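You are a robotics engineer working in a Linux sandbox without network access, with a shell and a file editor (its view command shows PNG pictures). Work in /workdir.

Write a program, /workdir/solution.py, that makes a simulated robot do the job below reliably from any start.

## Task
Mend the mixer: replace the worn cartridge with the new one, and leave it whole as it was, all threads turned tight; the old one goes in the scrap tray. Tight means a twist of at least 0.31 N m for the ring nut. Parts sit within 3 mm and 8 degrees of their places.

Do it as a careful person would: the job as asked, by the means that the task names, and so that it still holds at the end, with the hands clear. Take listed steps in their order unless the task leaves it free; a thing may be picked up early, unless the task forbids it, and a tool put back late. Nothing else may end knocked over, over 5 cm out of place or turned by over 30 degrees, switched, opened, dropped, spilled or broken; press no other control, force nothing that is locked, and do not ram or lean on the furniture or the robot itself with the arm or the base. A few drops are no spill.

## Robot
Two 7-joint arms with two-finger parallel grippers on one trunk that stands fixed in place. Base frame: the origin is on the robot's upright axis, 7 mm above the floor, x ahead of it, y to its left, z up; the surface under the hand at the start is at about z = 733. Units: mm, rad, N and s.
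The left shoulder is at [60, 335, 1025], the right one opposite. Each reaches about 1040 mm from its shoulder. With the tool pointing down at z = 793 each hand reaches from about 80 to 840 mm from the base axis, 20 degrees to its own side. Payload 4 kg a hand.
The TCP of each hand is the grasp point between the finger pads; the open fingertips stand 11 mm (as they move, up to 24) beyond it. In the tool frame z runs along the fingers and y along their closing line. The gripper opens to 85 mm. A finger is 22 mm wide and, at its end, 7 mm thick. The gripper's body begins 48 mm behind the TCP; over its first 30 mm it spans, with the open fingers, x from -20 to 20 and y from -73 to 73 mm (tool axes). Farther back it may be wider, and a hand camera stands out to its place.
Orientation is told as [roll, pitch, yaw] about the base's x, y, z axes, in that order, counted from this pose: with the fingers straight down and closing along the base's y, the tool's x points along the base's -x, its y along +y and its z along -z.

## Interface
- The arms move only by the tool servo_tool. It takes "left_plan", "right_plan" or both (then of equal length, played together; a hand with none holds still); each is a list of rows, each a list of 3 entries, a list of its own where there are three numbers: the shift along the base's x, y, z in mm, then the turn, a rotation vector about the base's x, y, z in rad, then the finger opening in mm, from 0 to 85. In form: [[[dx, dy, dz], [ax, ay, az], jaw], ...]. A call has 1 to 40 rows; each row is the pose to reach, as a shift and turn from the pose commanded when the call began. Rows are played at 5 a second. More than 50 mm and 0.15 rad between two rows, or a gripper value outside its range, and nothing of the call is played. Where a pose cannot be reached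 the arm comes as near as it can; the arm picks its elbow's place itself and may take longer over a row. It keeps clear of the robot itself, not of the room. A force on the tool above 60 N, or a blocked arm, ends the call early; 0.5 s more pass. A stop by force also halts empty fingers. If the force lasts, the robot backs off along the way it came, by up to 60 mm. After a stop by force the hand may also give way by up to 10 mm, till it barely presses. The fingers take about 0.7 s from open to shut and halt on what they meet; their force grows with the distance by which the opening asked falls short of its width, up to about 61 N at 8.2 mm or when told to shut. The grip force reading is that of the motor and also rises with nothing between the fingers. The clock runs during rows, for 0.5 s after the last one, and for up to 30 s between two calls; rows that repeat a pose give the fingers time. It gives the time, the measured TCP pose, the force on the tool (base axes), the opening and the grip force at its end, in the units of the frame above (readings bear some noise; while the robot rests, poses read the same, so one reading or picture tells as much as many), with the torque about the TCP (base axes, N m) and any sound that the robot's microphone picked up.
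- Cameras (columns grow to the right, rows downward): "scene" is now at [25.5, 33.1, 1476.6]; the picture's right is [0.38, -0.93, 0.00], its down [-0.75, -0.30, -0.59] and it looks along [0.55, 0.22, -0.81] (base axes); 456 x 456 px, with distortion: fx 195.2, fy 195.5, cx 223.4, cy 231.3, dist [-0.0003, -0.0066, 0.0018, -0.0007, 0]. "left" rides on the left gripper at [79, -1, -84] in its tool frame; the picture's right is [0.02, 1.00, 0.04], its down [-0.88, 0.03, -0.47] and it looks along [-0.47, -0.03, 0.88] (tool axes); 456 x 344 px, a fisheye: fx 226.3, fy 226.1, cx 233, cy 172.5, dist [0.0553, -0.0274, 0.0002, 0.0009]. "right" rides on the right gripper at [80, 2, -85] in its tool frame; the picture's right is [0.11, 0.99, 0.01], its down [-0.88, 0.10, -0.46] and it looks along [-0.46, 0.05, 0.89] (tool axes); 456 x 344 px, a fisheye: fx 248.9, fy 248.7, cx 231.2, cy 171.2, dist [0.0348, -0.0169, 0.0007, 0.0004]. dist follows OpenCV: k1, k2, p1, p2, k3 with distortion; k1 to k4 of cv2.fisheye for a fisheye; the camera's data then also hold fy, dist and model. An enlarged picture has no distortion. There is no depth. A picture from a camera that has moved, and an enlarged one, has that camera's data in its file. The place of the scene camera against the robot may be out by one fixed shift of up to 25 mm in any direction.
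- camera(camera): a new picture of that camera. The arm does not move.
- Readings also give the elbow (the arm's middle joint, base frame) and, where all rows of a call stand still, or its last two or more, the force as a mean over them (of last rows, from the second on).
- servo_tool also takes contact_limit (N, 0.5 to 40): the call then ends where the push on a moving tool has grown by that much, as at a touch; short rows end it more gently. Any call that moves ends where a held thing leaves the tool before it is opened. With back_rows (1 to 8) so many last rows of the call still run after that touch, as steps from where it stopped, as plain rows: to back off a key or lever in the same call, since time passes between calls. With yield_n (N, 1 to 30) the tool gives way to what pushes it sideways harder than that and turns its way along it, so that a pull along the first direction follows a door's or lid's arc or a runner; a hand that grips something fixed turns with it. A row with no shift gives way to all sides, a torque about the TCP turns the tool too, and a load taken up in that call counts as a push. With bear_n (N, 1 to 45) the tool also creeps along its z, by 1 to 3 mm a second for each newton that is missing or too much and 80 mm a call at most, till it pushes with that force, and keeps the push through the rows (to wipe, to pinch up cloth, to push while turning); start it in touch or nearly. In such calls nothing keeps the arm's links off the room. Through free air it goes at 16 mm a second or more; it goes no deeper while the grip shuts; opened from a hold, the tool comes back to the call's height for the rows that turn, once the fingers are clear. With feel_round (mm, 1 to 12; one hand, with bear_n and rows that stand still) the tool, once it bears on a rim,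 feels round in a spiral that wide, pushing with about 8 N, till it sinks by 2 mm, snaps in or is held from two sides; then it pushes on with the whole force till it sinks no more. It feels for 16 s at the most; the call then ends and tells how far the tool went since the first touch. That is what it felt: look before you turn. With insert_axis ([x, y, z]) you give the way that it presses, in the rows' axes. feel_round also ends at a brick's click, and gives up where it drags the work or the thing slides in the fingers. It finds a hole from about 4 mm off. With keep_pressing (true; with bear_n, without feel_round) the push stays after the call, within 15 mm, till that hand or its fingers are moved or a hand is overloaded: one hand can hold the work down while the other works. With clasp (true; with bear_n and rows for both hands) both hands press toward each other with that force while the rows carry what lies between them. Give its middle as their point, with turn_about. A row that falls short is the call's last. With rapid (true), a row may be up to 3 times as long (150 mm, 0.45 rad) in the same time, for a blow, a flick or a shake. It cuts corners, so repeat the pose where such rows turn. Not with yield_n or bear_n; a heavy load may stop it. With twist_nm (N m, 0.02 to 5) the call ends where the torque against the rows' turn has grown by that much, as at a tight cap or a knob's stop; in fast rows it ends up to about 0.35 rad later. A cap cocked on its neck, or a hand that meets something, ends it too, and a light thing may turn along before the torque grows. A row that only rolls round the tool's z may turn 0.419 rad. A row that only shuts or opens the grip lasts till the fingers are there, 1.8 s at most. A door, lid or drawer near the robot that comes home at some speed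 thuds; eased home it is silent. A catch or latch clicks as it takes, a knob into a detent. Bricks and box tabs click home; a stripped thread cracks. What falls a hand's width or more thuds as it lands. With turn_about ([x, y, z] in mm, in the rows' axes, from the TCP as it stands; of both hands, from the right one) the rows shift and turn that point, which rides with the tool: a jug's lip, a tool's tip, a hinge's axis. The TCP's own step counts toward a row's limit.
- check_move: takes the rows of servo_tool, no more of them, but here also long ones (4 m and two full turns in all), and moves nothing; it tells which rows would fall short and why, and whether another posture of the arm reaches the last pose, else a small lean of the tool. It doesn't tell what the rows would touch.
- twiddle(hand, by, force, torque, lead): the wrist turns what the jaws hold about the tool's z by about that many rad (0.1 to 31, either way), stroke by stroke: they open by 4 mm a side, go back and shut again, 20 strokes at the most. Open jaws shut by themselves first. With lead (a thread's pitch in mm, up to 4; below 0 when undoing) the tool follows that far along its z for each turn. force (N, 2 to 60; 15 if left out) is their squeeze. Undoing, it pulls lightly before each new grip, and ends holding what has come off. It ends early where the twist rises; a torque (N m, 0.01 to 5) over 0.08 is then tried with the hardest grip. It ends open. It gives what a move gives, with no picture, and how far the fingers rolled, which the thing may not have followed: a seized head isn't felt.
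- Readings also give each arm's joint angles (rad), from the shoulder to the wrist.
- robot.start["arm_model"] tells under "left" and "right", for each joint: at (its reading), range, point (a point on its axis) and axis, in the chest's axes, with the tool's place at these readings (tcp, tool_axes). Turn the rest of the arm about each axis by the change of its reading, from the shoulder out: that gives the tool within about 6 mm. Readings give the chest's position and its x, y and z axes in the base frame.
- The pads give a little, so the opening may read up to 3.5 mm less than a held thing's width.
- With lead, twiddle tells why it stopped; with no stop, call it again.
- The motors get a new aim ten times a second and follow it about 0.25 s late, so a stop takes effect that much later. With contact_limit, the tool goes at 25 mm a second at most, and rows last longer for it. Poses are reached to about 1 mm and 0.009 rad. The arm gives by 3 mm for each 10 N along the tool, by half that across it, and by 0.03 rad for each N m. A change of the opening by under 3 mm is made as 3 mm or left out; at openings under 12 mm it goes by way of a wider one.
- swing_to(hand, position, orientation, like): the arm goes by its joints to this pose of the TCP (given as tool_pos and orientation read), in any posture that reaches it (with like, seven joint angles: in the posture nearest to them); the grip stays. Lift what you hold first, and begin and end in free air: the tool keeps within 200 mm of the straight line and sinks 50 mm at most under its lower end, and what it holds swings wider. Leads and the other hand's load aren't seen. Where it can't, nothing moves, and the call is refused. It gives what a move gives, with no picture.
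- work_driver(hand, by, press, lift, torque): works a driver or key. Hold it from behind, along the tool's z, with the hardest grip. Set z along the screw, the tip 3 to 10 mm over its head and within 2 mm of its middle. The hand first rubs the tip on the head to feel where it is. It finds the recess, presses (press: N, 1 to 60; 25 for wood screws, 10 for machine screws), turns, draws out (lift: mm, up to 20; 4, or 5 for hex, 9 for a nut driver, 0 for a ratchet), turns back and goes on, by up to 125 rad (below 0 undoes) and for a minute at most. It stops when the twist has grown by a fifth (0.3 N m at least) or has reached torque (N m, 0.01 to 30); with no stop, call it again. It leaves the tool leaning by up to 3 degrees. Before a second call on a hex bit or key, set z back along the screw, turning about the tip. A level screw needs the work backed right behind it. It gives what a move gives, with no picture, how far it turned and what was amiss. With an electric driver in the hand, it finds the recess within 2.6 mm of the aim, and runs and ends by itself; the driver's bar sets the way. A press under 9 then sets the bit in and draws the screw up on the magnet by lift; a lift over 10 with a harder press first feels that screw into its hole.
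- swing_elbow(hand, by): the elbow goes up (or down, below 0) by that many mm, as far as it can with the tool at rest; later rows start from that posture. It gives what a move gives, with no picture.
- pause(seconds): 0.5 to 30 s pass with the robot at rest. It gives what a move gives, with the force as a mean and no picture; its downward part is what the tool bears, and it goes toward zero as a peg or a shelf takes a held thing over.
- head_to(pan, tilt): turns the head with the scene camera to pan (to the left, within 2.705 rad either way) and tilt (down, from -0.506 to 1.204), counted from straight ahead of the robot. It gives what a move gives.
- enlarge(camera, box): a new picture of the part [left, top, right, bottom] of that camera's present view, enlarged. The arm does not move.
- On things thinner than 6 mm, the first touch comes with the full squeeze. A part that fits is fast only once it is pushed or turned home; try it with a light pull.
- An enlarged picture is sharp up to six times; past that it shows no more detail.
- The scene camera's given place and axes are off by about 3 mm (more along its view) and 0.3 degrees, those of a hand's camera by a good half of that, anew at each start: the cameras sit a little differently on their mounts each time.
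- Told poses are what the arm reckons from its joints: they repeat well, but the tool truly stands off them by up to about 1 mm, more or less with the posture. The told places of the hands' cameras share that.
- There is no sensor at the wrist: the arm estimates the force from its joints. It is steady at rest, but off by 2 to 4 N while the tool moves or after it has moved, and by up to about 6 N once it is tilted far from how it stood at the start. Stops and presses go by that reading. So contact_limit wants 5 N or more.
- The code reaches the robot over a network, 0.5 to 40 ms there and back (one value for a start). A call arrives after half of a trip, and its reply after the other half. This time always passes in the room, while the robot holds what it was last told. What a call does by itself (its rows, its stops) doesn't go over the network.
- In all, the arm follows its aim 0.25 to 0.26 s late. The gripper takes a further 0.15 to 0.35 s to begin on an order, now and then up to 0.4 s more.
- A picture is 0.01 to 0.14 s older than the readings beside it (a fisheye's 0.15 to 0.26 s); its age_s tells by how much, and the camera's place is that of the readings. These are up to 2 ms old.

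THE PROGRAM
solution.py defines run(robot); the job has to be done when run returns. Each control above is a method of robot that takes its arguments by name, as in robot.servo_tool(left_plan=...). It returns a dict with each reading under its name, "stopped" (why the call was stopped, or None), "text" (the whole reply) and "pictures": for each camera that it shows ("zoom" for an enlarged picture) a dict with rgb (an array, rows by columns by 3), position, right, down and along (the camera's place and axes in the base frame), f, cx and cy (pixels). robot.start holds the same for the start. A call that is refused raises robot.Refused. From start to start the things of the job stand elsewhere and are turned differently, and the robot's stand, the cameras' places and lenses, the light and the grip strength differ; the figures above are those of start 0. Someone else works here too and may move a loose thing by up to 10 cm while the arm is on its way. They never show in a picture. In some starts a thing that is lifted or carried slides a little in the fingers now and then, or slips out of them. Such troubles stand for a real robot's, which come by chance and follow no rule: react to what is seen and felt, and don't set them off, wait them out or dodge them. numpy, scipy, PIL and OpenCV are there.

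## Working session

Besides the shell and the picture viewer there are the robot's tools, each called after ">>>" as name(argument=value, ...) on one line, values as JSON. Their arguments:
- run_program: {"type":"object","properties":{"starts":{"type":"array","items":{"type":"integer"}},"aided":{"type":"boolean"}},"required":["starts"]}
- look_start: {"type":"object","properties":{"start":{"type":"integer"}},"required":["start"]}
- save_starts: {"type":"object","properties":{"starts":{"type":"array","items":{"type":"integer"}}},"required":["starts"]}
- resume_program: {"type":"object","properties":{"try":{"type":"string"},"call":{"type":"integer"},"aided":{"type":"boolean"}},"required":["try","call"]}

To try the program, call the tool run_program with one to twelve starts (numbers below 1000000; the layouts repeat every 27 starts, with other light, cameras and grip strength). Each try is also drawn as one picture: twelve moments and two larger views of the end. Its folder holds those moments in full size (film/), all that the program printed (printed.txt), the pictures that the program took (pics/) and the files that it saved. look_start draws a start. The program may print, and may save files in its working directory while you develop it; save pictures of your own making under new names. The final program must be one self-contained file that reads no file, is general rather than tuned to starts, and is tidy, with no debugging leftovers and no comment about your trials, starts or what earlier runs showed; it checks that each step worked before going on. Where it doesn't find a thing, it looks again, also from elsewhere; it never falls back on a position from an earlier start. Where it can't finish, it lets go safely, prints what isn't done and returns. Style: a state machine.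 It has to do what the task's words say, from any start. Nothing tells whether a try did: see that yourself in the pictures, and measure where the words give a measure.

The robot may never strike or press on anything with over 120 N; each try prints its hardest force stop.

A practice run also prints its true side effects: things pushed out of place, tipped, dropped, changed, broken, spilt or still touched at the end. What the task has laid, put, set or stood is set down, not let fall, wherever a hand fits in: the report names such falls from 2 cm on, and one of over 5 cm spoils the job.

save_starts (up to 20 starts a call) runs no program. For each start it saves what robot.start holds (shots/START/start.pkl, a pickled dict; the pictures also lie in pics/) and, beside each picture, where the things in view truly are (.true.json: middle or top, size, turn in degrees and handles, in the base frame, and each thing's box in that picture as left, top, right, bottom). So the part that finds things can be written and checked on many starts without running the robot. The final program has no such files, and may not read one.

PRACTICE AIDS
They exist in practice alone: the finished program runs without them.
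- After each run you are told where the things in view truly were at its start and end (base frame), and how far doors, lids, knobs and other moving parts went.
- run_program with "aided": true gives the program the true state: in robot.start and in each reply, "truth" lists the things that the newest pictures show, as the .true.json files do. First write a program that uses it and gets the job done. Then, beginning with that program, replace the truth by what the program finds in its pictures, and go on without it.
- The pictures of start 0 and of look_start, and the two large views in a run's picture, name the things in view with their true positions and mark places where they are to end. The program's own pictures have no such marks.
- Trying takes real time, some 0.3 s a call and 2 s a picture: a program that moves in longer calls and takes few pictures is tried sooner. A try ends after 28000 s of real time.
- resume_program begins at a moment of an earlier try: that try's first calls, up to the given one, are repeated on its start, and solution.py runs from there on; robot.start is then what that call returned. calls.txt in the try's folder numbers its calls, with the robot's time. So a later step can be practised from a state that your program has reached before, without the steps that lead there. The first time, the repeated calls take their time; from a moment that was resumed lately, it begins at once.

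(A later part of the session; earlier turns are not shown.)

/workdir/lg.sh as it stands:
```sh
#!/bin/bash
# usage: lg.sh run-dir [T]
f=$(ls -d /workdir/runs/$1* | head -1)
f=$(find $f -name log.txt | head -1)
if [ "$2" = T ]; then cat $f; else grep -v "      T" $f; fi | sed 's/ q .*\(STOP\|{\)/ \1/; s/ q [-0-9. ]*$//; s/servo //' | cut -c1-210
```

>>> run_program(starts=[0,1,2,3,4,5,6,13,8,10,11,12], aided=true)

```text
start 0: the program ran to its end; ended at 488 s after 313 calls; force stops 0; side effects: none; picture: runs/020_start0/film.png
truly, at the start (base frame, mm): new cartridge middle [726.0, 388.0, 769.0], turned -31.0 degrees; mixer lever middle [646.0, 460.0, 868.0], turned -84.0 degrees; dome cover middle [649.0, 429.0, 840.0], turned -84.0 degrees; scrap tray top [511.0, 220.0, 737.0], turned -85.0 degrees; scrap tray middle [511.0, 220.0, 746.0], turned -85.0 degrees
truly, at the end (base frame, mm): new cartridge middle [650.0, 427.0, 841.0], turned -84.0 degrees; stop ring middle [649.0, 428.0, 857.0], turned -84.0 degrees; mixer lever middle [646.0, 460.0, 869.0], turned -84.0 degrees; dome cover middle [649.0, 429.0, 840.0], turned -84.0 degrees; worn cartridge middle [511.0, 219.0, 773.0], turned -129.0 degrees; scrap tray top [511.0, 220.0, 737.0], turned -85.0 degrees
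mended

start 1: the program ran to its end; ended at 874 s after 635 calls; force stops 0; side effects: none; picture: runs/020_start1/film.png
truly, at the start (base frame, mm): new cartridge middle [731.0, 19.0, 783.0], turned -36.0 degrees; mixer lever middle [691.0, 154.0, 879.0], turned -87.0 degrees; dome cover middle [692.0, 124.0, 852.0], turned -87.0 degrees; scrap tray top [699.0, -256.0, 752.0], turned -137.0 degrees
truly, at the end (base frame, mm): new cartridge middle [600.0, 137.0, 763.0], turned -167.0 degrees; stop ring middle [580.0, 19.0, 752.0], turned -87.0 degrees; mixer lever middle [558.0, 149.0, 763.0], turned -88.0 degrees; ring nut middle [500.0, 40.0, 754.0], turned -8.0 degrees; dome cover middle [560.0, 280.0, 758.0], turned -87.0 degrees; worn cartridge middle [699.0, -256.0, 787.0], turned -145.0 degrees; scrap tray top [699.0, -256.0, 752.0], turned -137.0 degrees
Setback in SCRAP: the scrap tray is not seen where it was
Setback in LET_GO: the new cartridge is not seen in its seat
Setback in FIT: stopped in row 10 (left hand): the held thing left the tool; the commanded
Setback in FIND: the new cartridge is not found
Not done: putting the new cartridge on the mixer (now not found).

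start 2: the program ran to its end; ended at 812 s after 590 calls; force stops 0; side effects: none; picture: runs/020_start2/film.png
truly, at the start (base frame, mm): new cartridge middle [595.0, 191.0, 784.0], turned -109.0 degrees; mixer lever middle [695.0, 291.0, 884.0], turned -91.0 degrees; dome cover middle [694.0, 260.0, 856.0], turned -91.0 degrees; scrap tray top [695.0, -48.0, 752.0], turned -85.0 degrees; scrap tray middle [695.0, -48.0, 762.0], turned -85.0 degrees
truly, at the end (base frame, mm): new cartridge middle [595.0, 191.0, 784.0], turned -109.0 degrees; stop ring middle [601.0, 100.0, 752.0], turned -91.0 degrees; mixer lever middle [562.0, 353.0, 763.0], turned -92.0 degrees; ring nut middle [600.0, 481.0, 754.0], turned -1.0 degrees; dome cover middle [481.0, 261.0, 758.0], turned -91.0 degrees; worn cartridge middle [742.0, 55.0, 763.0], turned -82.0 degrees; scrap tray top [695.0, -48.0, 752.0], turned -85.0 degrees
Setback in SCRAP: stopped in row 9 (left hand): the held thing left the tool; the commande
Setback in FIND: the worn cartridge is not found
Not done: putting the worn cartridge in the scrap tray (now not found).

start 3: the program ran to its end; ended at 546 s after 335 calls; force stops 0; side effects: none; picture: runs/020_start3/film.png
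truly, at the start (base frame, mm): new cartridge middle [571.0, -33.0, 778.0], turned 13.0 degrees; mixer lever middle [701.0, 96.0, 874.0], turned -96.0 degrees; dome cover middle [698.0, 66.0, 847.0], turned -96.0 degrees; scrap tray top [581.0, -167.0, 747.0], turned -170.0 degrees; scrap tray middle [581.0, -167.0, 756.0], turned -170.0 degrees
truly, at the end (base frame, mm): new cartridge middle [698.0, 65.0, 848.0], turned -96.0 degrees; stop ring middle [698.0, 66.0, 863.0], turned -95.0 degrees; mixer lever middle [701.0, 96.0, 875.0], turned -96.0 degrees; ring nut middle [698.0, 66.0, 845.0], turned 129.0 degrees; dome cover middle [698.0, 66.0, 847.0], turned -95.0 degrees; worn cartridge middle [588.0, -166.0, 782.0], turned -66.0 degrees; scrap tray top [581.0, -167.0, 747.0], turned -170.0 degrees
mended

start 4: the program ran to its end; ended at 539 s after 330 calls; force stops 0; side effects: none; picture: runs/020_start4/film.png
truly, at the start (base frame, mm): new cartridge middle [698.0, 134.0, 779.0], turned 69.0 degrees; mixer lever middle [600.0, 260.0, 874.0], turned -91.0 degrees; dome cover middle [600.0, 230.0, 847.0], turned -91.0 degrees; scrap tray top [642.0, 12.0, 748.0], turned -172.0 degrees
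truly, at the end (base frame, mm): new cartridge middle [600.0, 229.0, 848.0], turned -91.0 degrees; stop ring middle [600.0, 230.0, 863.0], turned -91.0 degrees; mixer lever middle [601.0, 260.0, 874.0], turned -91.0 degrees; ring nut middle [600.0, 230.0, 845.0], turned -140.0 degrees; dome cover middle [600.0, 230.0, 847.0], turned -90.0 degrees; worn cartridge middle [642.0, 10.0, 783.0], turned -135.0 degrees; scrap tray top [642.0, 12.0, 748.0], turned -172.0 degrees
mended

start 5: the program ran to its end; ended at 681 s after 423 calls; force stops 0; side effects: none; picture: runs/020_start5/film.png
truly, at the start (base frame, mm): new cartridge middle [501.0, 117.0, 770.0], turned -125.0 degrees; mixer lever middle [638.0, 78.0, 867.0], turned -95.0 degrees; dome cover middle [635.0, 48.0, 839.0], turned -95.0 degrees; scrap tray top [511.0, -147.0, 739.0], turned 48.0 degrees; scrap tray middle [511.0, -147.0, 749.0], turned 48.0 degrees
truly, at the end (base frame, mm): new cartridge middle [635.0, 46.0, 841.0], turned -95.0 degrees; stop ring middle [520.0, 19.0, 739.0], turned -125.0 degrees; mixer lever middle [522.0, 230.0, 750.0], turned -95.0 degrees; ring nut middle [636.0, 48.0, 846.0], turned 37.0 degrees; dome cover middle [440.0, 59.0, 745.0], turned -125.0 degrees; worn cartridge middle [513.0, -147.0, 774.0], turned -20.0 degrees; scrap tray top [511.0, -147.0, 739.0], turned 48.0 degrees
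Setback in PARK: stopped in row 12 (left hand): the held thing left the tool; the commande
Setback in RECOVER: the ring nut slipped out of the fingers
Setback in PICK_UP: the ring nut is not seen where it should be
Setback in FIT: the ring nut is not seen in the fingers
Setback in SCREW: the ring nut does not come tight
Not done: putting the ring nut on the mixer (now on the mixer).

start 6: the program ran to its end; ended at 607 s after 376 calls; force stops 0; side effects: none; picture: runs/020_start6/film.png
truly, at the start (base frame, mm): new cartridge middle [728.0, -106.0, 770.0], turned -142.0 degrees; mixer lever middle [628.0, -72.0, 870.0], turned -84.0 degrees; dome cover middle [632.0, -103.0, 842.0], turned -84.0 degrees; scrap tray top [692.0, -292.0, 738.0], turned -44.0 degrees
truly, at the end (base frame, mm): new cartridge middle [632.0, -105.0, 843.0], turned -84.0 degrees; mixer lever middle [629.0, -72.0, 870.0], turned -84.0 degrees; dome cover middle [632.0, -103.0, 842.0], turned -84.0 degrees; worn cartridge middle [694.0, -293.0, 774.0], turned -128.0 degrees; scrap tray top [692.0, -292.0, 738.0], turned -44.0 degrees
Setback in FIT: the stop ring catches 5 mm over its seat
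mended

start 13: the program ran to its end; ended at 953 s after 581 calls; force stops 0; side effects: none; picture: runs/020_start13/film.png
truly, at the start (base frame, mm): new cartridge middle [637.0, 19.0, 765.0], turned -86.0 degrees; mixer lever middle [631.0, 169.0, 861.0], turned -96.0 degrees; dome cover middle [628.0, 139.0, 834.0], turned -96.0 degrees; scrap tray top [698.0, -135.0, 734.0], turned -119.0 degrees
truly, at the end (base frame, mm): new cartridge middle [628.0, 138.0, 835.0], turned -97.0 degrees; mixer lever middle [632.0, 169.0, 861.0], turned -97.0 degrees; dome cover middle [628.0, 139.0, 834.0], turned -96.0 degrees; worn cartridge middle [698.0, -137.0, 769.0], turned -112.0 degrees; scrap tray top [698.0, -135.0, 734.0], turned -119.0 degrees
Setback in SCREW: the ring nut does not come tight
mended

start 8: the program ran to its end; ended at 694 s after 432 calls; force stops 0; side effects: none; picture: runs/020_start8/film.png
truly, at the start (base frame, mm): new cartridge middle [511.0, 18.0, 772.0], turned -30.0 degrees; mixer lever middle [726.0, 202.0, 868.0], turned -97.0 degrees; dome cover middle [723.0, 171.0, 841.0], turned -97.0 degrees; scrap tray top [766.0, -161.0, 740.0], turned -125.0 degrees
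truly, at the end (base frame, mm): new cartridge middle [723.0, 170.0, 842.0], turned -97.0 degrees; stop ring middle [723.0, 172.0, 857.0], turned -169.0 degrees; mixer lever middle [727.0, 201.0, 869.0], turned -97.0 degrees; dome cover middle [723.0, 171.0, 842.0], turned -97.0 degrees; worn cartridge middle [770.0, -161.0, 776.0], turned -9.0 degrees; scrap tray top [766.0, -161.0, 740.0], turned -125.0 degrees
Setback in SCRAP: the scrap tray is not seen where it was
Setback in SCRAP: stopped in row 5 (right hand): the held thing left the tool; the command
Setback in FIT: stopped in row 7 (left hand): the held thing left the tool; the commanded 
mended

start 10: the program ran to its end; ended at 497 s after 315 calls; force stops 0; side effects: none; picture: runs/020_start10/film.png
truly, at the start (base frame, mm): new cartridge middle [604.0, 321.0, 779.0], turned 75.0 degrees; mixer lever middle [686.0, 381.0, 879.0], turned -93.0 degrees; dome cover middle [684.0, 350.0, 850.0], turned -93.0 degrees; scrap tray top [722.0, 160.0, 746.0], turned -125.0 degrees
truly, at the end (base frame, mm): new cartridge middle [683.0, 348.0, 852.0], turned -93.0 degrees; stop ring middle [684.0, 350.0, 867.0], turned -94.0 degrees; mixer lever middle [685.0, 381.0, 879.0], turned -93.0 degrees; ring nut middle [684.0, 350.0, 848.0], turned 138.0 degrees; dome cover middle [684.0, 350.0, 850.0], turned -93.0 degrees; worn cartridge middle [724.0, 160.0, 783.0], turned -35.0 degrees; scrap tray top [722.0, 160.0, 746.0], turned -125.0 degrees
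Setback in LIFT: the worn cartridge is not seen in the fingers
mended

start 11: the program ran to its end; ended at 527 s after 325 calls; force stops 0; side effects: none; picture: runs/020_start11/film.png
truly, at the start (base frame, mm): new cartridge middle [624.0, 5.0, 776.0], turned 127.0 degrees; mixer lever middle [635.0, 113.0, 874.0], turned -94.0 degrees; dome cover middle [633.0, 82.0, 846.0], turned -94.0 degrees; scrap tray top [481.0, -77.0, 745.0], turned 80.0 degrees; scrap tray middle [481.0, -77.0, 755.0], turned 80.0 degrees
truly, at the end (base frame, mm): new cartridge middle [633.0, 80.0, 848.0], turned -95.0 degrees; stop ring middle [634.0, 82.0, 863.0], turned -94.0 degrees; mixer lever middle [636.0, 112.0, 874.0], turned -95.0 degrees; dome cover middle [633.0, 82.0, 848.0], turned -94.0 degrees; worn cartridge middle [482.0, -78.0, 780.0], turned -139.0 degrees; scrap tray top [481.0, -77.0, 745.0], turned 80.0 degrees
mended

start 12: the program ran to its end; ended at 566 s after 360 calls; force stops 0; side effects: none; picture: runs/020_start12/film.png
truly, at the start (base frame, mm): new cartridge middle [659.0, 69.0, 768.0], turned -136.0 degrees; mixer lever middle [694.0, 225.0, 864.0], turned -88.0 degrees; dome cover middle [696.0, 195.0, 837.0], turned -88.0 degrees; scrap tray top [708.0, -160.0, 737.0], turned -53.0 degrees
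truly, at the end (base frame, mm): new cartridge middle [696.0, 194.0, 838.0], turned -88.0 degrees; stop ring middle [696.0, 194.0, 853.0], turned -87.0 degrees; mixer lever middle [695.0, 225.0, 864.0], turned -88.0 degrees; dome cover middle [696.0, 195.0, 838.0], turned -87.0 degrees; worn cartridge middle [709.0, -161.0, 772.0], turned -103.0 degrees; scrap tray top [708.0, -160.0, 737.0], turned -53.0 degrees
Setback in PICK_UP: the lever is not seen where it should be
mended
```

```bash
cd /workdir && cat > sb.sh <<'EOF'
#!/bin/bash
# usage: sb.sh run pattern before after
/workdir/lg.sh $1 T | grep -v "enlarge$" | sed "s/{'contact_limit': \([0-9.]*\)}/cl\1/; s/stopped in row//; s/(left hand)://; s/(right hand)://; s/-0\.00 /0 /g; s/0\.00 /0 /g; s/  */ /g" | grep -m${5:-1} -B${3:-6} -A${4:-3} "$2" | cut -c1-165
EOF
chmod +x sb.sh; ./sb.sh 020_start1/ "not seen in its seat" 16 0; echo; ./sb.sh 020_start1/ "left the tool" 7 4; echo;  ./sb.sh 020_start2 "left the tool" 7 4; echo; ./sb.sh 020_start8 "STOP.*left the tool" 2 5 2
```

```text
 fit see_held sup 0.36 d [-1. 0.04 -1.38] deg [-0.02 -0.05 -1. ] at [693.85 259.55 868.62] yaw -90.9 cpu 0.2
== choose worn cartridge call 144 t 237.0 cpu 19 size 1.0186 level 745.4
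== scrap worn cartridge call 144 t 237.0 cpu 19 size 1.0186 level 745.4
 #146 l t238.7 3x[0.0 0.0 12.0|0 0 0.00|0] -> 684.7 261.8 944.1 | -0.002 0.448 2.880 F -0.9 -0.1 -2.1 Tz 0.22 gap 22.9
 T worn cartridge [693.0, 259.0, 915.0] -91.0 1 [878.0, 952.0]
 #147 l t240.9 13x[-13.8 -262.9 -0.0|0.01 0 -1.05|0] -> 673.2 46.2 943.9 | 0.000 0.443 2.019 F 0.3 -0.4 -1.0 Tz 0.21 gap 0.0 {'heard': 'thud'}
 T worn cartridge [741.0, 61.0, 763.0] -80.0 90 [738.0, 788.0]
PRINT Setback in SCRAP: 9 the held thing left the tool; the commanded pose is now the measured one
== recover worn cartridge call 147 t 240.9 cpu 19 size 1.0186 level 745.4
 #148 l t242.5 2x[0.0 0.0 0.0|0 0 0.00|39] -> 673.1 46.2 943.9 | 0.000 0.443 2.019 F 0.1 -0.6 -1.2 Tz 0.24 gap 38.9
 T worn cartridge [742.0, 55.0, 763.0] -82.0 90 [738.0, 788.0]
 #149 l t244.0 5x[0.0 0.0 46.0|0 0 0.00|39] -> 673.2 46.2 990.2 | 0.002 0.443 2.019 F 1.3 -0.1 -0.6 Tz 0.14 gap 38.9
```

```bash
cd /workdir && ./sb.sh 020_start5 "left the tool" 5 8; echo; ./sb.sh 020_start5 "not seen where it should" 6 0; echo; ./sb.sh 020_start5 "not seen in the fingers" 12 14; echo;  ./lg.sh 020_start5 | grep -c "Setback"; for s in 0 3 4 5 6 8 10 11 12 13; do echo -n "$s: "; ./lg.sh 020_start$s/ | awk '/== screw/,/== let_go|PRINT/' | grep "twist_nm\|-0.04|\|-0.03|" | sed 's/.*twist_nm.*Tz \([-0-9.]*\).*STOP.*/S\1/; s/.*twist_nm.*Tz \([-0-9.]*\).*/[\1]/; s/.*Tz \([-0-9.]*\).*/\1/' | tr '\n' ' '; echo; done
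```

```text
 T ring nut [634.0, 48.0, 906.0] -52.0 0 [900.0, 913.0]
 fit see_held sup 0.68 d [ 0.38 -0.18 -1.52] deg [ 0.05 -0.28 0. ] at [633.93 48.54 899.48] yaw 65.3 cpu 0.1
== choose ring nut call 118 t 196.7 cpu 19 size 0.9887 level 733.8
== park ring nut call 118 t 196.7 cpu 19 size 0.9887 level 733.8
 T ring nut [634.0, 48.0, 906.0] -52.0 0 [899.0, 913.0]
 #120 l t199.8 12x[-35.3 270.9 0.0|0 0 -0.00|0] -> 599.0 320.3 924.5 | 0.002 0.003 -2.000 F -0.1 -0.5 -1.2 Tz 0.03 gap 33.6 STOP 12 the held thing left the tool; 
 T ring nut [582.0, 337.0, 742.0] 161.0 179 [735.0, 749.0]
PRINT Setback in PARK: 12 the held thing left the tool; the commanded pose is now the measured one
== recover ring nut call 120 t 199.8 cpu 19 size 0.9887 level 733.8
 #121 l t201.6 6x[0.0 0.0 53.0|0 0 0.00|0] -> 598.9 319.8 977.4 | 0.002 0.004 -2.002 F 1.5 0.3 -2.0 Tz -0.18 gap 0.0
PRINT Setback in RECOVER: the ring nut slipped out of the fingers
== recover ring nut call 121 t 201.6 cpu 19 size 0.9887 level 733.8
 #122 l t203.3 2x[0.0 0.0 0.0|0 0 0.00|61] -> 598.9 319.9 977.1 | 0.002 0.004 -2.002 F 1.5 0.3 -1.7 Tz -0.18 gap 61.2
== find ring nut call 122 t 203.3 cpu 19 size 0.9887 level 733.8

 #191 l t301.5 3x[-2.4 -0.5 -5.0|0 0 0.00|61] -> 579.9 336.4 803.9 | 0.000 -0.002 -3.140 F 0.9 1.3 -0.3 Tz 0.07 gap 61.6
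 #192 l t302.8 4x[0.4 0.3 -17.0|0 0 -0.00|61] cl10 -> 580.6 337.0 786.5 | 0.002 -0.002 -3.140 F -1.7 0.2 -0.8 Tz 0.04 gap 61.6
 fit see_part sup 0.47 d [ 0.35 -0.09 -0.38] deg [0. 0. 0.] at [580.97 336.84 731.42] yaw -0.0 cpu 0.2
 #194 l t304.2 3x[0.0 0.0 -5.0|0 0 0.00|61] -> 581.0 337.3 782.1 | 0.000 -0.002 -3.140 F -0.5 1.4 -0.3 Tz 0.17 gap 61.6
 #195 l t305.9 6x[-0.2 -0.2 -26.8|0 0 -0.00|61] cl10 -> 581.1 337.0 755.5 | 0.000 -0.002 -3.140 F -1.3 0.2 -1.5 Tz 0.13 gap 61.6
 fit see_part sup 0.38 d [-0.6 0.23 -0.06] deg [0. 0. 0.] at [580.37 337.07 731.36] yaw -0.0 cpu 0.2
PRINT Setback in PICK_UP: the ring nut is not seen where it should be

 fit see_held sup 0.35 d [-2.61 -0.04 -0.32] deg [ 0.03 -14.33 0. ] at [581.15 336.48 785.11] yaw -0.0 cpu 0.1
== choose ring nut call 313 t 460.2 cpu 41 size 0.9887 level 733.8
== fit ring nut call 313 t 460.2 cpu 41 size 0.9887 level 733.8
 T ring nut [581.0, 337.0, 792.0] 162.0 180 [786.0, 799.0]
 #315 l t462.4 7x[0.0 0.0 113.0|0 0 0.00|0] -> 580.7 336.5 920.7 | 0.000 0.002 -3.142 F 0.9 -0.4 -2.3 Tz 0.09 gap 44.8
 T ring nut [581.0, 336.0, 906.0] 162.0 180 [899.0, 912.0]
 #316 l t466.8 19x[53.6 -291.2 -0.1|0.04 0.04 -1.66|0] -> 634.1 46.1 919.9 | -0.002 -0.049 1.489 F -0.4 2.2 -0.1 Tz 0.04 gap 44.8
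 T ring nut [634.0, 46.0, 905.0] 67.0 177 [897.0, 913.0]
 #317 l t467.9 3x[0.1 -0.3 -11.7|0 0 -0.00|0] -> 634.1 45.8 908.8 | 0.000 -0.049 1.480 F 0.7 0.3 -2.3 Tz 0.07 gap 44.8
 T ring nut [634.0, 46.0, 894.0] 66.0 177 [886.0, 902.0]
 fit see_held sup 0.39 d [ 0.81 -0.03 -1.18] deg [ 0.02 -1.92 0. ] at [634.74 48.94 882.26] yaw -95.2 cpu 0.1
 fit see_held sup 0.37 d [-0.02 0.19 -3.2 ] deg [ 0. -18.65 0. ] at [634.61 49.85 880.55] yaw -95.2 cpu 0.1
PRINT Setback in FIT: the ring nut is not seen in the fingers
== recover ring nut call 318 t 467.9 cpu 41 size 0.9887 level 733.8
 #319 l t469.9 6x[0.0 0.0 53.0|0 0 0.00|0] -> 634.0 45.2 961.5 | -0.002 -0.049 1.480 F 0.4 1.3 -2.3 Tz 0.0 gap 44.8
 T ring nut [634.0, 45.0, 946.0] 66.0 177 [938.0, 954.0]
== choose ring nut call 319 t 469.9 cpu 41 size 0.9887 level 733.8
== fit ring nut call 319 t 469.9 cpu 41 size 0.9887 level 733.8
 #321 l t471.4 5x[0.1 -0.1 -53.2|0 0 0.00|0] -> 634.8 45.9 908.3 | 0.000 -0.049 1.480 F 1.5 -0.3 -1.9 Tz 0.15 gap 44.8
 T ring nut [635.0, 46.0, 893.0] 66.0 177 [885.0, 901.0]
 fit see_held sup 0.39 d [ 1.51 0.08 -1.74] deg [ 0.01 -2.86 0. ] at [635.4 49.85 881.21] yaw -95.2 cpu 0.1
 fit see_held sup 0.35 d [ 0.22 0.16 -1.57] deg [ -0.01 -23.75 -0. ] at [635.4 50.68 881.88] yaw -95.2 cpu 0.1
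PRINT Setback in FIT: the ring nut is not seen in the fingers
== recover ring nut call 322 t 471.4 cpu 42 size 0.9887 level 733.8
 #323 l t473.4 6x[0.0 0.0 53.0|0 0 0.00|0] -> 634.2 45.3 961.3 | -0.002 -0.049 1.480 F -0.6 -0.4 -1.6 Tz -0.02 gap 44.8
 T ring nut [635.0, 45.0, 946.0] 66.0 177 [938.0, 954.0]
== choose ring nut call 323 t 473.4 cpu 42 size 0.9887 level 733.8

11
0: 
3: 
4: 
5: 
6: 
8: 
10: 
11: 
12: 
13: 
```

```bash
cd /workdir && sed -i 's#ls -d /workdir/runs/$1\* | head -1#echo /workdir/runs/$1#' lg.sh && ./sb.sh 020_start1 "not seen in its seat" 16 0; echo; ./sb.sh 020_start1 "left the tool" 4 2; echo; ./sb.sh 020_start8 "left the tool" 3 3 2; cat > tq.sh <<'EOF'
#!/bin/bash
for d in /workdir/runs/$1_*; do b=$(basename $d); echo -n "$b: "; /workdir/lg.sh $b | awk '/== screw/,/== let_go|PRINT/' | grep "twist_nm\|-0.04|\|-0.03|" | sed 's/.*twist_nm.*Tz \([-0-9.]*\).*STOP.*/S\1/; s/.*twist_nm.*Tz \([-0-9.]*\).*/[\1]/; s/.*Tz \([-0-9.]*\).*/\1/; s/0\././' | tr '\n' ' '; echo; done
EOF
chmod +x tq.sh; ./tq.sh 020
```

```text
 fit see_held sup 0.65 d [ 0.21 -0.1 0.26] deg [0.15 0.12 0.21] at [692.66 124.2 864.04] yaw -86.6 cpu 0.2
 fit see_mixer sup 0.57 d [-0.17 -0. -1.45] deg [ 0.09 0.13 -0.13] at [692.73 124.55 746.83] yaw -86.7 cpu 0.2
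 #227 l t360.4 3x[-0.1 -0.1 -6.4|0 0 -0.00|0] -> 691.1 126.8 920.4 | -0.007 0.155 1.883 F -0.5 -2.7 1.0 Tz 0.14 gap 22.3
 T new cartridge [692.0, 123.0, 894.0] -87.0 0 [858.0, 929.0]
 #228 l t362.4 12x[0.2 -0.0 -47.6|0 0 -0.00|0] cl6.0 -> 691.4 126.7 900.2 | -0.007 0.155 1.883 F 0.3 -0.9 3.5 Tz 0.21 gap 22.3 STOP 7 the force on the tool ch
 T new cartridge [692.0, 123.0, 874.0] -87.0 0 [838.0, 909.0]
 #229 l t363.8 9x[0.1 0.1 -34.2|0 0 -0.00|0] cl15 -> 691.4 126.7 900.1 | -0.005 0.155 1.883 F 0.8 -1.2 5.1 Tz 0.07 gap 22.3 STOP 5 the force on the tool chang
 #230 l t365.8 11x[0.1 0.1 -43.2|0 0 -0.00|0] cl28 -> 691.6 126.5 896.8 | -0.005 0.155 1.883 F 0.5 -0.1 -3.6 Tz 0.12 gap 22.3 STOP 8 the force on the tool cha
 T new cartridge [693.0, 123.0, 870.0] -87.0 0 [835.0, 906.0]
 #231 l t368.5 13x[-0.1 0.3 -48.3|0 0 -0.00|0] cl40 -> 691.5 125.9 895.6 | -0.014 0.154 1.875 F -0.2 0.8 2.2 Tz 0.01 gap 22.3 STOP 11 the force on the tool ch
 T new cartridge [693.0, 122.0, 869.0] -87.0 0 [834.0, 904.0]
== let_go new cartridge call 231 t 368.5 cpu 41 size 0.9848 level 747.5
 #232 l t369.8 2x[0.0 0.0 0.0|0 0 0.00|39] -> 690.6 126.1 894.7 | -0.014 0.154 1.875 F 1.4 0.2 -0.4 Tz 0.08 gap 38.9
 #233 l t371.4 5x[0.0 0.0 46.0|0 0 0.00|39] -> 690.9 126.3 941.0 | -0.014 0.154 1.875 F 0.4 -0.3 -0.6 Tz -0.03 gap 38.9
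 fit see_mixer sup 0.50 d [ 0.48 -0.4 1.29] deg [ 0.08 0.26 -0.07] at [692.33 124.31 748.12] yaw -86.8 cpu 0.3
 fit see_mounted sup 0.69 d [ 0.29 0.33 14.82] deg [-0.12 0.22 0.19] at [692.45 123.69 833.06] yaw -86.6 cpu 0.2
PRINT Setback in LET_GO: the new cartridge is not seen in its seat

 T new cartridge [520.0, -41.0, 913.0] -87.0 0 [877.0, 948.0]
 #380 l t577.6 11x[172.8 164.4 -0.4|0 0.01 0.00|0] -> 690.0 122.4 936.6 | 0.010 -0.005 1.625 F -0.2 -1.3 -1.2 Tz 0.11 gap 0.0 {'heard': 'thud'}
 T new cartridge [600.0, 137.0, 763.0] -167.0 90 [744.0, 783.0]
 T mixer lever [558.0, 149.0, 763.0] -88.0 0 [748.0, 778.0]
PRINT Setback in FIT: 10 the held thing left the tool; the commanded pose is now the measured one
== recover new cartridge call 380 t 577.6 cpu 76 size 0.9848 level 747.5
 #381 l t579.1 2x[0.0 0.0 0.0|0 0 0.00|39] -> 690.2 122.4 936.7 | 0.010 -0.005 1.623 F 0.2 -1.4 -0.7 Tz 0.11 gap 38.9

 T worn cartridge [481.0, -102.0, 818.0] -112.0 0 [783.0, 853.0]
 #186 r t304.9 5x[0.0 0.0 62.8|0 0 0.00|0] -> 481.4 -98.0 907.4 | -0.002 0.152 1.711 F 1.2 -0.2 0.3 Tz -0.06 gap 0.0 {'heard': 'thud'}
 T worn cartridge [485.0, -101.0, 772.0] -114.0 0 [737.0, 807.0]
PRINT Setback in SCRAP: 5 the held thing left the tool; the commanded pose is now the measured one
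== recover worn cartridge call 186 t 304.9 cpu 32 size 0.9785 level 738.4
 #187 r t306.5 2x[0.0 0.0 0.0|0 0 0.00|38] -> 481.4 -98.0 907.4 | -0.002 0.152 1.711 F 1.1 -0.2 0.3 Tz -0.05 gap 38.1
 #188 r t308.0 5x[0.0 0.0 46.0|0 0 0.00|38] -> 481.3 -98.3 953.7 | -0.002 0.152 1.711 F 2.2 -1.7 1.9 Tz -0.05 gap 38.1
--
 T stop ring [601.0, 101.0, 781.0] -97.0 0 [777.0, 785.0]
 #369 l t605.0 7x[0.0 0.0 127.8|0 0 0.00|0] -> 600.5 100.8 930.9 | 0.000 0.003 1.452 F 1.5 0.1 -2.0 Tz -0.01 gap 0.0 {'heard': 'thud'}
 T stop ring [678.0, 73.0, 746.0] -95.0 22 [735.0, 757.0]
PRINT Setback in FIT: 7 the held thing left the tool; the commanded pose is now the measured one
== recover stop ring call 369 t 605.0 cpu 56 size 0.9785 level 738.4
 #370 l t606.8 2x[0.0 0.0 0.0|0 0 0.00|43] -> 600.4 100.5 930.5 | 0.000 0.004 1.450 F 1.2 -0.6 -1.5 Tz -0.03 gap 43.2
 T stop ring [692.0, 74.0, 741.0] -72.0 0 [737.0, 745.0]
020_start0: [.02] [.17] [-.02] [-.02] [.08] [-.02] S-.56 .66 .73 .83 
020_start1: 
020_start10: [.01] [-.08] [.09] [-.03] [-.03] [-.15] S-.59 .1 .4 .63 .64 
020_start11: [.14] [.01] [.18] S.03 .12 .09 .13 [.13] [-.02] [.07] S-.43 .2 .15 .49 .74 .81 
020_start12: [.32] [.12] [.01] [.08] [.17] [.31] [.22] [.08] S.0 .07 .08 .16 S.22 .21 .05 .42 S-.22 .48 .74 1.0 
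020_start13: [.02] [-.15] [.0] [-.13] [.0] [-.03] [-.09] [.17] S-.12 .4 .38 .38 .44 .12 .17 .25 .15 .01 .36 .18 .36 .38 .18 .18 .11 .3 .18 S-.26 .55 .26 .38 .26 .13 .19 .08 .18 .11 .01 -.21 S-.25 .31 .26 .32 -.01 .13 -.24 S-.4 .0 .02 -.14 S-.51 .13 -.04 .1 S-.5 .39 .44 .51 .25 .21 .19 .04 .09 .19 .0 -.21 S-.51 .33 .13 .2 .2 .3 .03 .29 .09 -.3 [-.15] [-.18] [-.09] [.09] [-.07] [-.16] [-.1] S-.32 .14 .38 .05 .34 .3 .36 .3 .26 -.19 .3 .19 .13 -.14 -.13 S-.37 .22 .36 .34 .45 .15 .02 .18 .04 .04 .06 .18 .02 .2 .23 .45 .49 .23 .28 
020_start2: 
020_start3: [.04] [-.17] [.02] [-.15] [-.04] [.09] [-.09] S-.57 -.24 .19 -.15 S-.79 .71 .45 .9 
020_start4: [.02] [-.01] [.11] [.15] [.08] [.06] [.07] [.01] S.06 .64 .56 .82 
020_start5: [.14] [-.06] [.13] [-.01] [-.04] [.05] [-.13] [.0] [-.07] [-.07] [-.06] [-.03] [-.07] [-.04] [-.1] [-.04] [-.15] [.07] 
020_start6: [.07] [.07] [-.09] [.06] [-.09] [-.09] [-.01] S-.17 .31 .35 .33 .56 .66 .71 
020_start8: [.0] [.01] [-.02] [.12] [.16] [.05] [.05] S.14 .08 .15 .1 S-.25 .4 .46 .73 .15 .61 .75 .82 
```

```bash
cd /workdir && ./sb.sh 020_start13 "twist_nm.*STOP" 0 62 | cut -c1-140; ./lg.sh 020_start13 T | grep "T ring nut" | tail -22 | cut -c16-48 | tr '\n' ';'
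```

```text
 #253 l t424.1 20x[0.0 0.0 -2.0|0 0 -2.80|0] {'twist_nm': 0.35} -> 627.3 139.9 846.4 | -0.004 0.011 2.494 F 2.3 0.0 -1.3 Tz -0.12 gap 44.4 S
 T ring nut [628.0, 139.0, 832.0] -123.0 0 [825.0, 838.0]
 #254 l t425.2 3x[0.0 0.0 0.0|0 0 -0.04|0] -> 627.0 140.0 846.5 | -0.002 0.016 2.484 F 3.1 -1.5 -0.7 Tz 0.4 gap 44.4
 #255 l t426.4 3x[0.0 0.0 0.0|0 0 -0.04|0] -> 626.2 140.2 846.6 | 0.000 0.016 2.444 F 3.0 -1.1 -2.3 Tz 0.38 gap 44.4
 #256 l t427.4 3x[0.0 0.0 0.0|0 0 -0.04|0] -> 625.8 140.5 846.5 | -0.002 0.014 2.408 F 1.9 -2.1 0.0 Tz 0.38 gap 44.4
 #257 l t428.6 3x[0.0 0.0 0.0|0 0 -0.04|0] -> 625.7 141.0 846.6 | -0.002 0.014 2.371 F 0.5 0.1 -0.6 Tz 0.44 gap 44.4
 #258 l t429.6 3x[0.0 0.0 0.0|0 0 -0.04|0] -> 625.8 141.1 846.6 | -0.002 0.014 2.335 F 0.5 -0.6 -1.0 Tz 0.12 gap 44.4
 #259 l t430.8 3x[0.0 0.0 0.0|0 0 -0.04|0] -> 625.8 141.2 846.6 | -0.002 0.014 2.297 F 0.3 -0.8 -1.5 Tz 0.17 gap 44.4
 #260 l t431.9 3x[0.0 0.0 0.0|0 0 -0.04|0] -> 625.9 141.2 846.5 | -0.001 0.012 2.258 F 1.1 1.5 -1.5 Tz 0.25 gap 44.4
 #261 l t433.0 3x[0.0 0.0 0.0|0 0 -0.04|0] -> 626.4 140.8 846.3 | -0.002 0.010 2.224 F 1.8 0.3 -1.1 Tz 0.15 gap 44.4
 #262 l t434.1 3x[0.0 0.0 0.0|0 0 -0.04|0] -> 626.5 140.8 846.3 | -0.002 0.012 2.191 F 0.6 -0.8 -1.1 Tz 0.01 gap 43.9
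 #263 l t435.2 3x[0.0 0.0 0.0|0 0 -0.04|0] -> 626.3 141.1 846.3 | -0.002 0.010 2.159 F -0.3 -0.3 -1.5 Tz 0.36 gap 43.9
 T ring nut [628.0, 139.0, 832.0] -124.0 0 [825.0, 838.0]
 #264 l t436.3 3x[0.0 0.0 0.0|0 0 -0.04|0] -> 626.6 140.7 846.2 | -0.002 0.011 2.128 F 1.2 2.1 -1.9 Tz 0.18 gap 43.9
 #265 l t437.4 3x[0.0 0.0 0.0|0 0 -0.04|0] -> 626.5 141.0 846.2 | 0.000 0.008 2.096 F 1.1 2.3 -0.1 Tz 0.36 gap 43.9
 #266 l t438.5 3x[0.0 0.0 0.0|0 0 -0.04|0] -> 627.0 140.3 846.3 | -0.002 0.007 2.054 F 1.0 2.4 0.4 Tz 0.38 gap 44.4
 #267 l t439.6 3x[0.0 0.0 0.0|0 0 -0.04|0] -> 627.1 140.0 846.3 | -0.002 0.007 2.021 F 2.5 -0.9 -0.7 Tz 0.18 gap 44.4
 #268 l t440.7 3x[0.0 0.0 0.0|0 0 -0.04|0] -> 627.1 140.2 846.2 | 0.000 0.007 1.988 F 0.5 0.7 -0.5 Tz 0.18 gap 44.4
 #269 l t441.8 3x[0.0 0.0 0.0|0 0 -0.04|0] -> 627.1 140.2 846.2 | 0.000 0.007 1.949 F -0.2 0.6 0.0 Tz 0.11 gap 44.4
 #270 l t442.9 3x[0.0 0.0 0.0|0 0 -0.04|0] -> 627.1 140.3 846.1 | 0.000 0.007 1.914 F 1.7 -0.6 -0.7 Tz 0.3 gap 44.4
 #271 l t444.0 3x[0.0 0.0 0.0|0 0 -0.04|0] -> 627.2 140.2 846.1 | 0.000 0.007 1.876 F 0.1 -0.3 -1.1 Tz 0.18 gap 44.4
 #272 l t444.7 1x[0.0 0.0 0.3|0 0 0.00|0] -> 627.2 140.2 846.1 | 0.002 0.007 1.874 F -0.1 -0.5 -0.6 Tz 0.14 gap 44.4
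 #273 l t446.0 2x[0.0 0.0 0.0|0 0 0.00|57] -> 627.2 140.2 846.8 | 0.000 0.007 1.866 F 0.8 0.3 -1.3 Tz -0.11 gap 56.9
 #274 l t449.3 10x[0.0 0.0 0.0|0 0 2.80|57] -> 625.7 136.8 846.1 | -0.002 0.014 -1.614 F 0.2 0.0 -0.9 Tz 0.0 gap 56.9
 #275 l t451.3 2x[0.0 0.0 0.0|0 0 0.00|0] -> 627.6 137.8 846.9 | 0.000 0.012 -1.614 F 4.3 -1.0 -0.8 Tz -0.23 gap 44.4
 #276 l t452.3 20x[0.0 0.0 -2.0|0 0 -2.80|0] {'twist_nm': 0.35} -> 627.3 139.0 846.9 | 0.002 0.012 -1.791 F -0.1 -2.4 -1.6 Tz -0.26 gap 43.9
 T ring nut [628.0, 139.0, 832.0] -125.0 0 [825.0, 838.0]
 #277 l t453.4 3x[0.0 0.0 0.0|0 0 -0.04|0] -> 627.3 139.4 846.8 | 0.005 0.011 -1.808 F 1.5 -3.7 -0.3 Tz 0.55 gap 43.9
 #278 l t454.6 3x[0.0 0.0 0.0|0 0 -0.04|0] -> 627.5 140.0 846.4 | 0.005 0.011 -1.843 F 3.0 -3.7 -1.5 Tz 0.26 gap 44.4
 #279 l t455.6 3x[0.0 0.0 0.0|0 0 -0.04|0] -> 627.7 140.8 846.5 | 0.005 0.010 -1.876 F 1.2 -1.2 -0.8 Tz 0.38 gap 44.4
 #280 l t456.8 3x[0.0 0.0 0.0|0 0 -0.04|0] -> 627.8 140.9 846.4 | 0.005 0.011 -1.915 F 0.6 -1.0 -0.1 Tz 0.26 gap 44.4
 #281 l t457.9 3x[0.0 0.0 0.0|0 0 -0.04|0] -> 628.0 141.1 846.4 | 0.003 0.010 -1.951 F 0.0 0.4 -1.2 Tz 0.13 gap 44.4
 #282 l t458.9 3x[0.0 0.0 0.0|0 0 -0.04|0] -> 628.1 141.1 846.3 | 0.003 0.011 -1.991 F 0.5 -0.6 -0.4 Tz 0.19 gap 44.4
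 #283 l t460.1 3x[0.0 0.0 0.0|0 0 -0.04|0] -> 628.1 141.1 846.3 | 0.002 0.010 -2.019 F 1.4 -0.2 -0.1 Tz 0.08 gap 44.4
 #284 l t461.2 3x[0.0 0.0 0.0|0 0 -0.04|0] -> 627.8 140.3 846.3 | 0.002 0.011 -2.063 F -0.1 -1.2 -0.1 Tz 0.18 gap 44.4
 #285 l t462.3 3x[0.0 0.0 0.0|0 0 -0.04|0] -> 627.5 139.9 846.3 | 0.007 0.016 -2.098 F 0.6 -0.4 -0.2 Tz 0.11 gap 44.4
 #286 l t463.4 3x[0.0 0.0 0.0|0 0 -0.04|0] -> 627.5 140.0 846.2 | 0.006 0.016 -2.135 F 1.2 1.0 -0.7 Tz 0.01 gap 43.9
 #287 l t464.5 3x[0.0 0.0 0.0|0 0 -0.04|0] -> 627.6 140.0 846.2 | 0.005 0.016 -2.169 F 1.6 -0.2 -0.6 Tz -0.21 gap 43.9
 #288 l t465.2 1x[0.0 0.0 -0.2|0 0 0.00|0] -> 627.6 140.0 846.2 | 0.005 0.016 -2.171 F 1.1 -0.5 0.3 Tz -0.02 gap 43.9
 #289 l t466.5 2x[0.0 0.0 0.0|0 0 0.00|57] -> 627.6 140.0 846.2 | 0.005 0.016 -2.171 F 0.7 -0.4 -1.5 Tz -0.08 gap 57.1
 #290 l t467.6 3x[0.0 0.0 0.0|0 0 0.60|57] -> 627.0 139.9 846.3 | 0.006 0.017 -1.573 F 0.5 0.6 -1.9 Tz -0.1 gap 57.1
 #291 l t469.4 2x[0.0 0.0 0.0|0 0 0.00|0] -> 627.3 139.9 846.3 | 0.007 0.017 -1.571 F 0.5 0.8 -1.7 Tz -0.1 gap 44.4
 #292 l t470.6 20x[0.0 0.0 -2.0|0 0 -2.80|0] {'twist_nm': 0.35} -> 627.4 139.6 846.1 | 0.004 0.016 -1.850 F 1.0 -0.1 -1.5 Tz -0.25 gap 44.4 
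 #293 l t471.7 3x[0.0 0.0 0.0|0 0 -0.04|0] -> 627.5 139.9 846.1 | 0.003 0.012 -1.864 F 2.0 -1.9 -1.4 Tz 0.31 gap 44.4
 #294 l t472.8 3x[0.0 0.0 0.0|0 0 -0.04|0] -> 627.9 140.5 846.2 | 0.004 0.010 -1.901 F 0.3 -1.3 -0.7 Tz 0.26 gap 44.4
 T ring nut [628.0, 139.0, 832.0] -126.0 0 [825.0, 838.0]
 #295 l t473.9 3x[0.0 0.0 0.0|0 0 -0.04|0] -> 628.2 141.0 846.1 | 0.002 0.012 -1.938 F 1.1 0.8 -0.7 Tz 0.32 gap 44.4
 T new cartridge [628.0, 138.0, 835.0] -97.0 0 [800.0, 870.0]
 #296 l t475.0 3x[0.0 0.0 0.0|0 0 -0.04|0] -> 627.9 140.3 846.1 | 0.005 0.017 -1.972 F -0.2 1.0 -1.0 Tz -0.01 gap 44.4
 #297 l t476.1 3x[0.0 0.0 0.0|0 0 -0.04|0] -> 627.7 140.1 846.2 | 0.005 0.016 -2.009 F -0.4 0.1 -1.3 Tz 0.13 gap 44.4
 #298 l t477.2 3x[0.0 0.0 0.0|0 0 -0.04|0] -> 627.8 140.3 846.2 | 0.004 0.016 -2.042 F 0.6 -1.1 -0.7 Tz -0.24 gap 44.4
 #299 l t478.7 1x[0.0 0.0 0.6|0 0 0.00|0] -> 627.9 140.3 846.2 | 0.002 0.016 -2.049 F 0.8 -1.7 -1.4 Tz -0.45 gap 44.4
 #300 l t480.7 2x[0.0 0.0 0.0|0 0 0.00|57] -> 627.9 140.5 847.1 | 0.002 0.016 -2.049 F -0.3 0.4 -1.1 Tz 0.14 gap 56.9
 #301 l t481.6 2x[0.0 0.0 0.0|0 0 0.40|57] -> 627.6 140.3 846.9 | 0.005 0.017 -1.649 F 0.5 1.1 -1.5 Tz -0.14 gap 56.9
 #302 l t483.6 2x[0.0 0.0 0.0|0 0 0.00|0] -> 627.5 140.4 846.9 | 0.004 0.017 -1.649 F 0.7 0.3 -0.4 Tz -0.03 gap 44.4
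 #303 l t484.5 20x[0.0 0.0 -2.0|0 0 -2.80|0] {'twist_nm': 0.35} -> 627.4 139.5 846.9 | 0.003 0.018 -1.693 F 1.4 -0.9 -0.7 Tz -0.4 gap 44.4 S
 #304 l t485.6 3x[0.0 0.0 0.0|0 0 -0.04|0] -> 627.4 139.8 847.0 | 0.004 0.014 -1.703 F 2.2 -3.6 0.4 Tz 0.0 gap 44.4
 #305 l t486.7 3x[0.0 0.0 0.0|0 0 -0.04|0] -> 627.9 140.9 846.7 | 0.004 0.014 -1.738 F 2.4 -2.5 -1.3 Tz 0.02 gap 43.9
 #306 l t487.8 3x[0.0 0.0 0.0|0 0 -0.04|0] -> 628.1 141.4 846.7 | 0.002 0.014 -1.772 F 2.8 1.2 -0.7 Tz -0.14 gap 43.9
 #307 l t488.5 1x[0.0 0.0 -0.2|0 0 0.00|0] -> 628.2 141.4 846.6 | 0.002 0.014 -1.775 F 2.1 2.4 -0.9 Tz -0.21 gap 43.9
 #308 l t489.8 2x[0.0 0.0 0.0|0 0 0.00|57] -> 628.2 140.4 846.7 | 0.002 0.014 -1.775 F -0.8 -0.2 -1.1 Tz 0.05 gap 56.4
 #309 l t490.5 1x[0.0 0.0 0.0|0 0 0.20|57] -> 627.6 140.7 846.2 | 0.003 0.016 -1.576 F 0.6 0.2 -1.7 Tz -0.13 gap 56.4
 #310 l t492.3 2x[0.0 0.0 0.0|0 0 0.00|0] -> 627.5 140.6 846.4 | 0.003 0.016 -1.576 F -0.4 0.0 -1.0 Tz 0.05 gap 44.4
t [628.0, 138.0, 879.0] -75.0 0 [;t [628.0, 139.0, 836.0] -74.0 0 [;t [628.0, 139.0, 836.0] -97.0 0 [;t [628.0, 139.0, 835.0] 103.0 0 [;t [628.0, 139.0, 835.0] -57.0 0 [;t [628.0, 139.0, 835.0] -58.0 0 [;t [628.0, 139.0, 834.0] 142.0 0 [;t [628.0, 139.0, 834.0] 142.0 0 [;t [628.0, 139.0, 834.0] 142.0 0 [;t [628.0, 139.0, 833.0] -18.0 0 [;t [628.0, 139.0, 833.0] -179.0 0 ;t [628.0, 139.0, 832.0] 21.0 0 [8;t [628.0, 139.0, 832.0] 20.0 0 [8;t [628.0, 139.0, 832.0] -140.0 0 ;t [628.0, 139.0, 832.0] -141.0 0 ;t [628.0, 139.0, 832.0] -143.0 0 ;t [628.0, 139.0, 832.0] -145.0 0 ;t [628.0, 139.0, 832.0] -146.0 0 ;t [628.0, 139.0, 832.0] -147.0 0 ;t [628.0, 139.0, 832.0] -148.0 0 ;t [628.0, 139.0, 832.0] -149.0 0 ;t [628.0, 139.0, 831.0] -149.0 0 ;
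```

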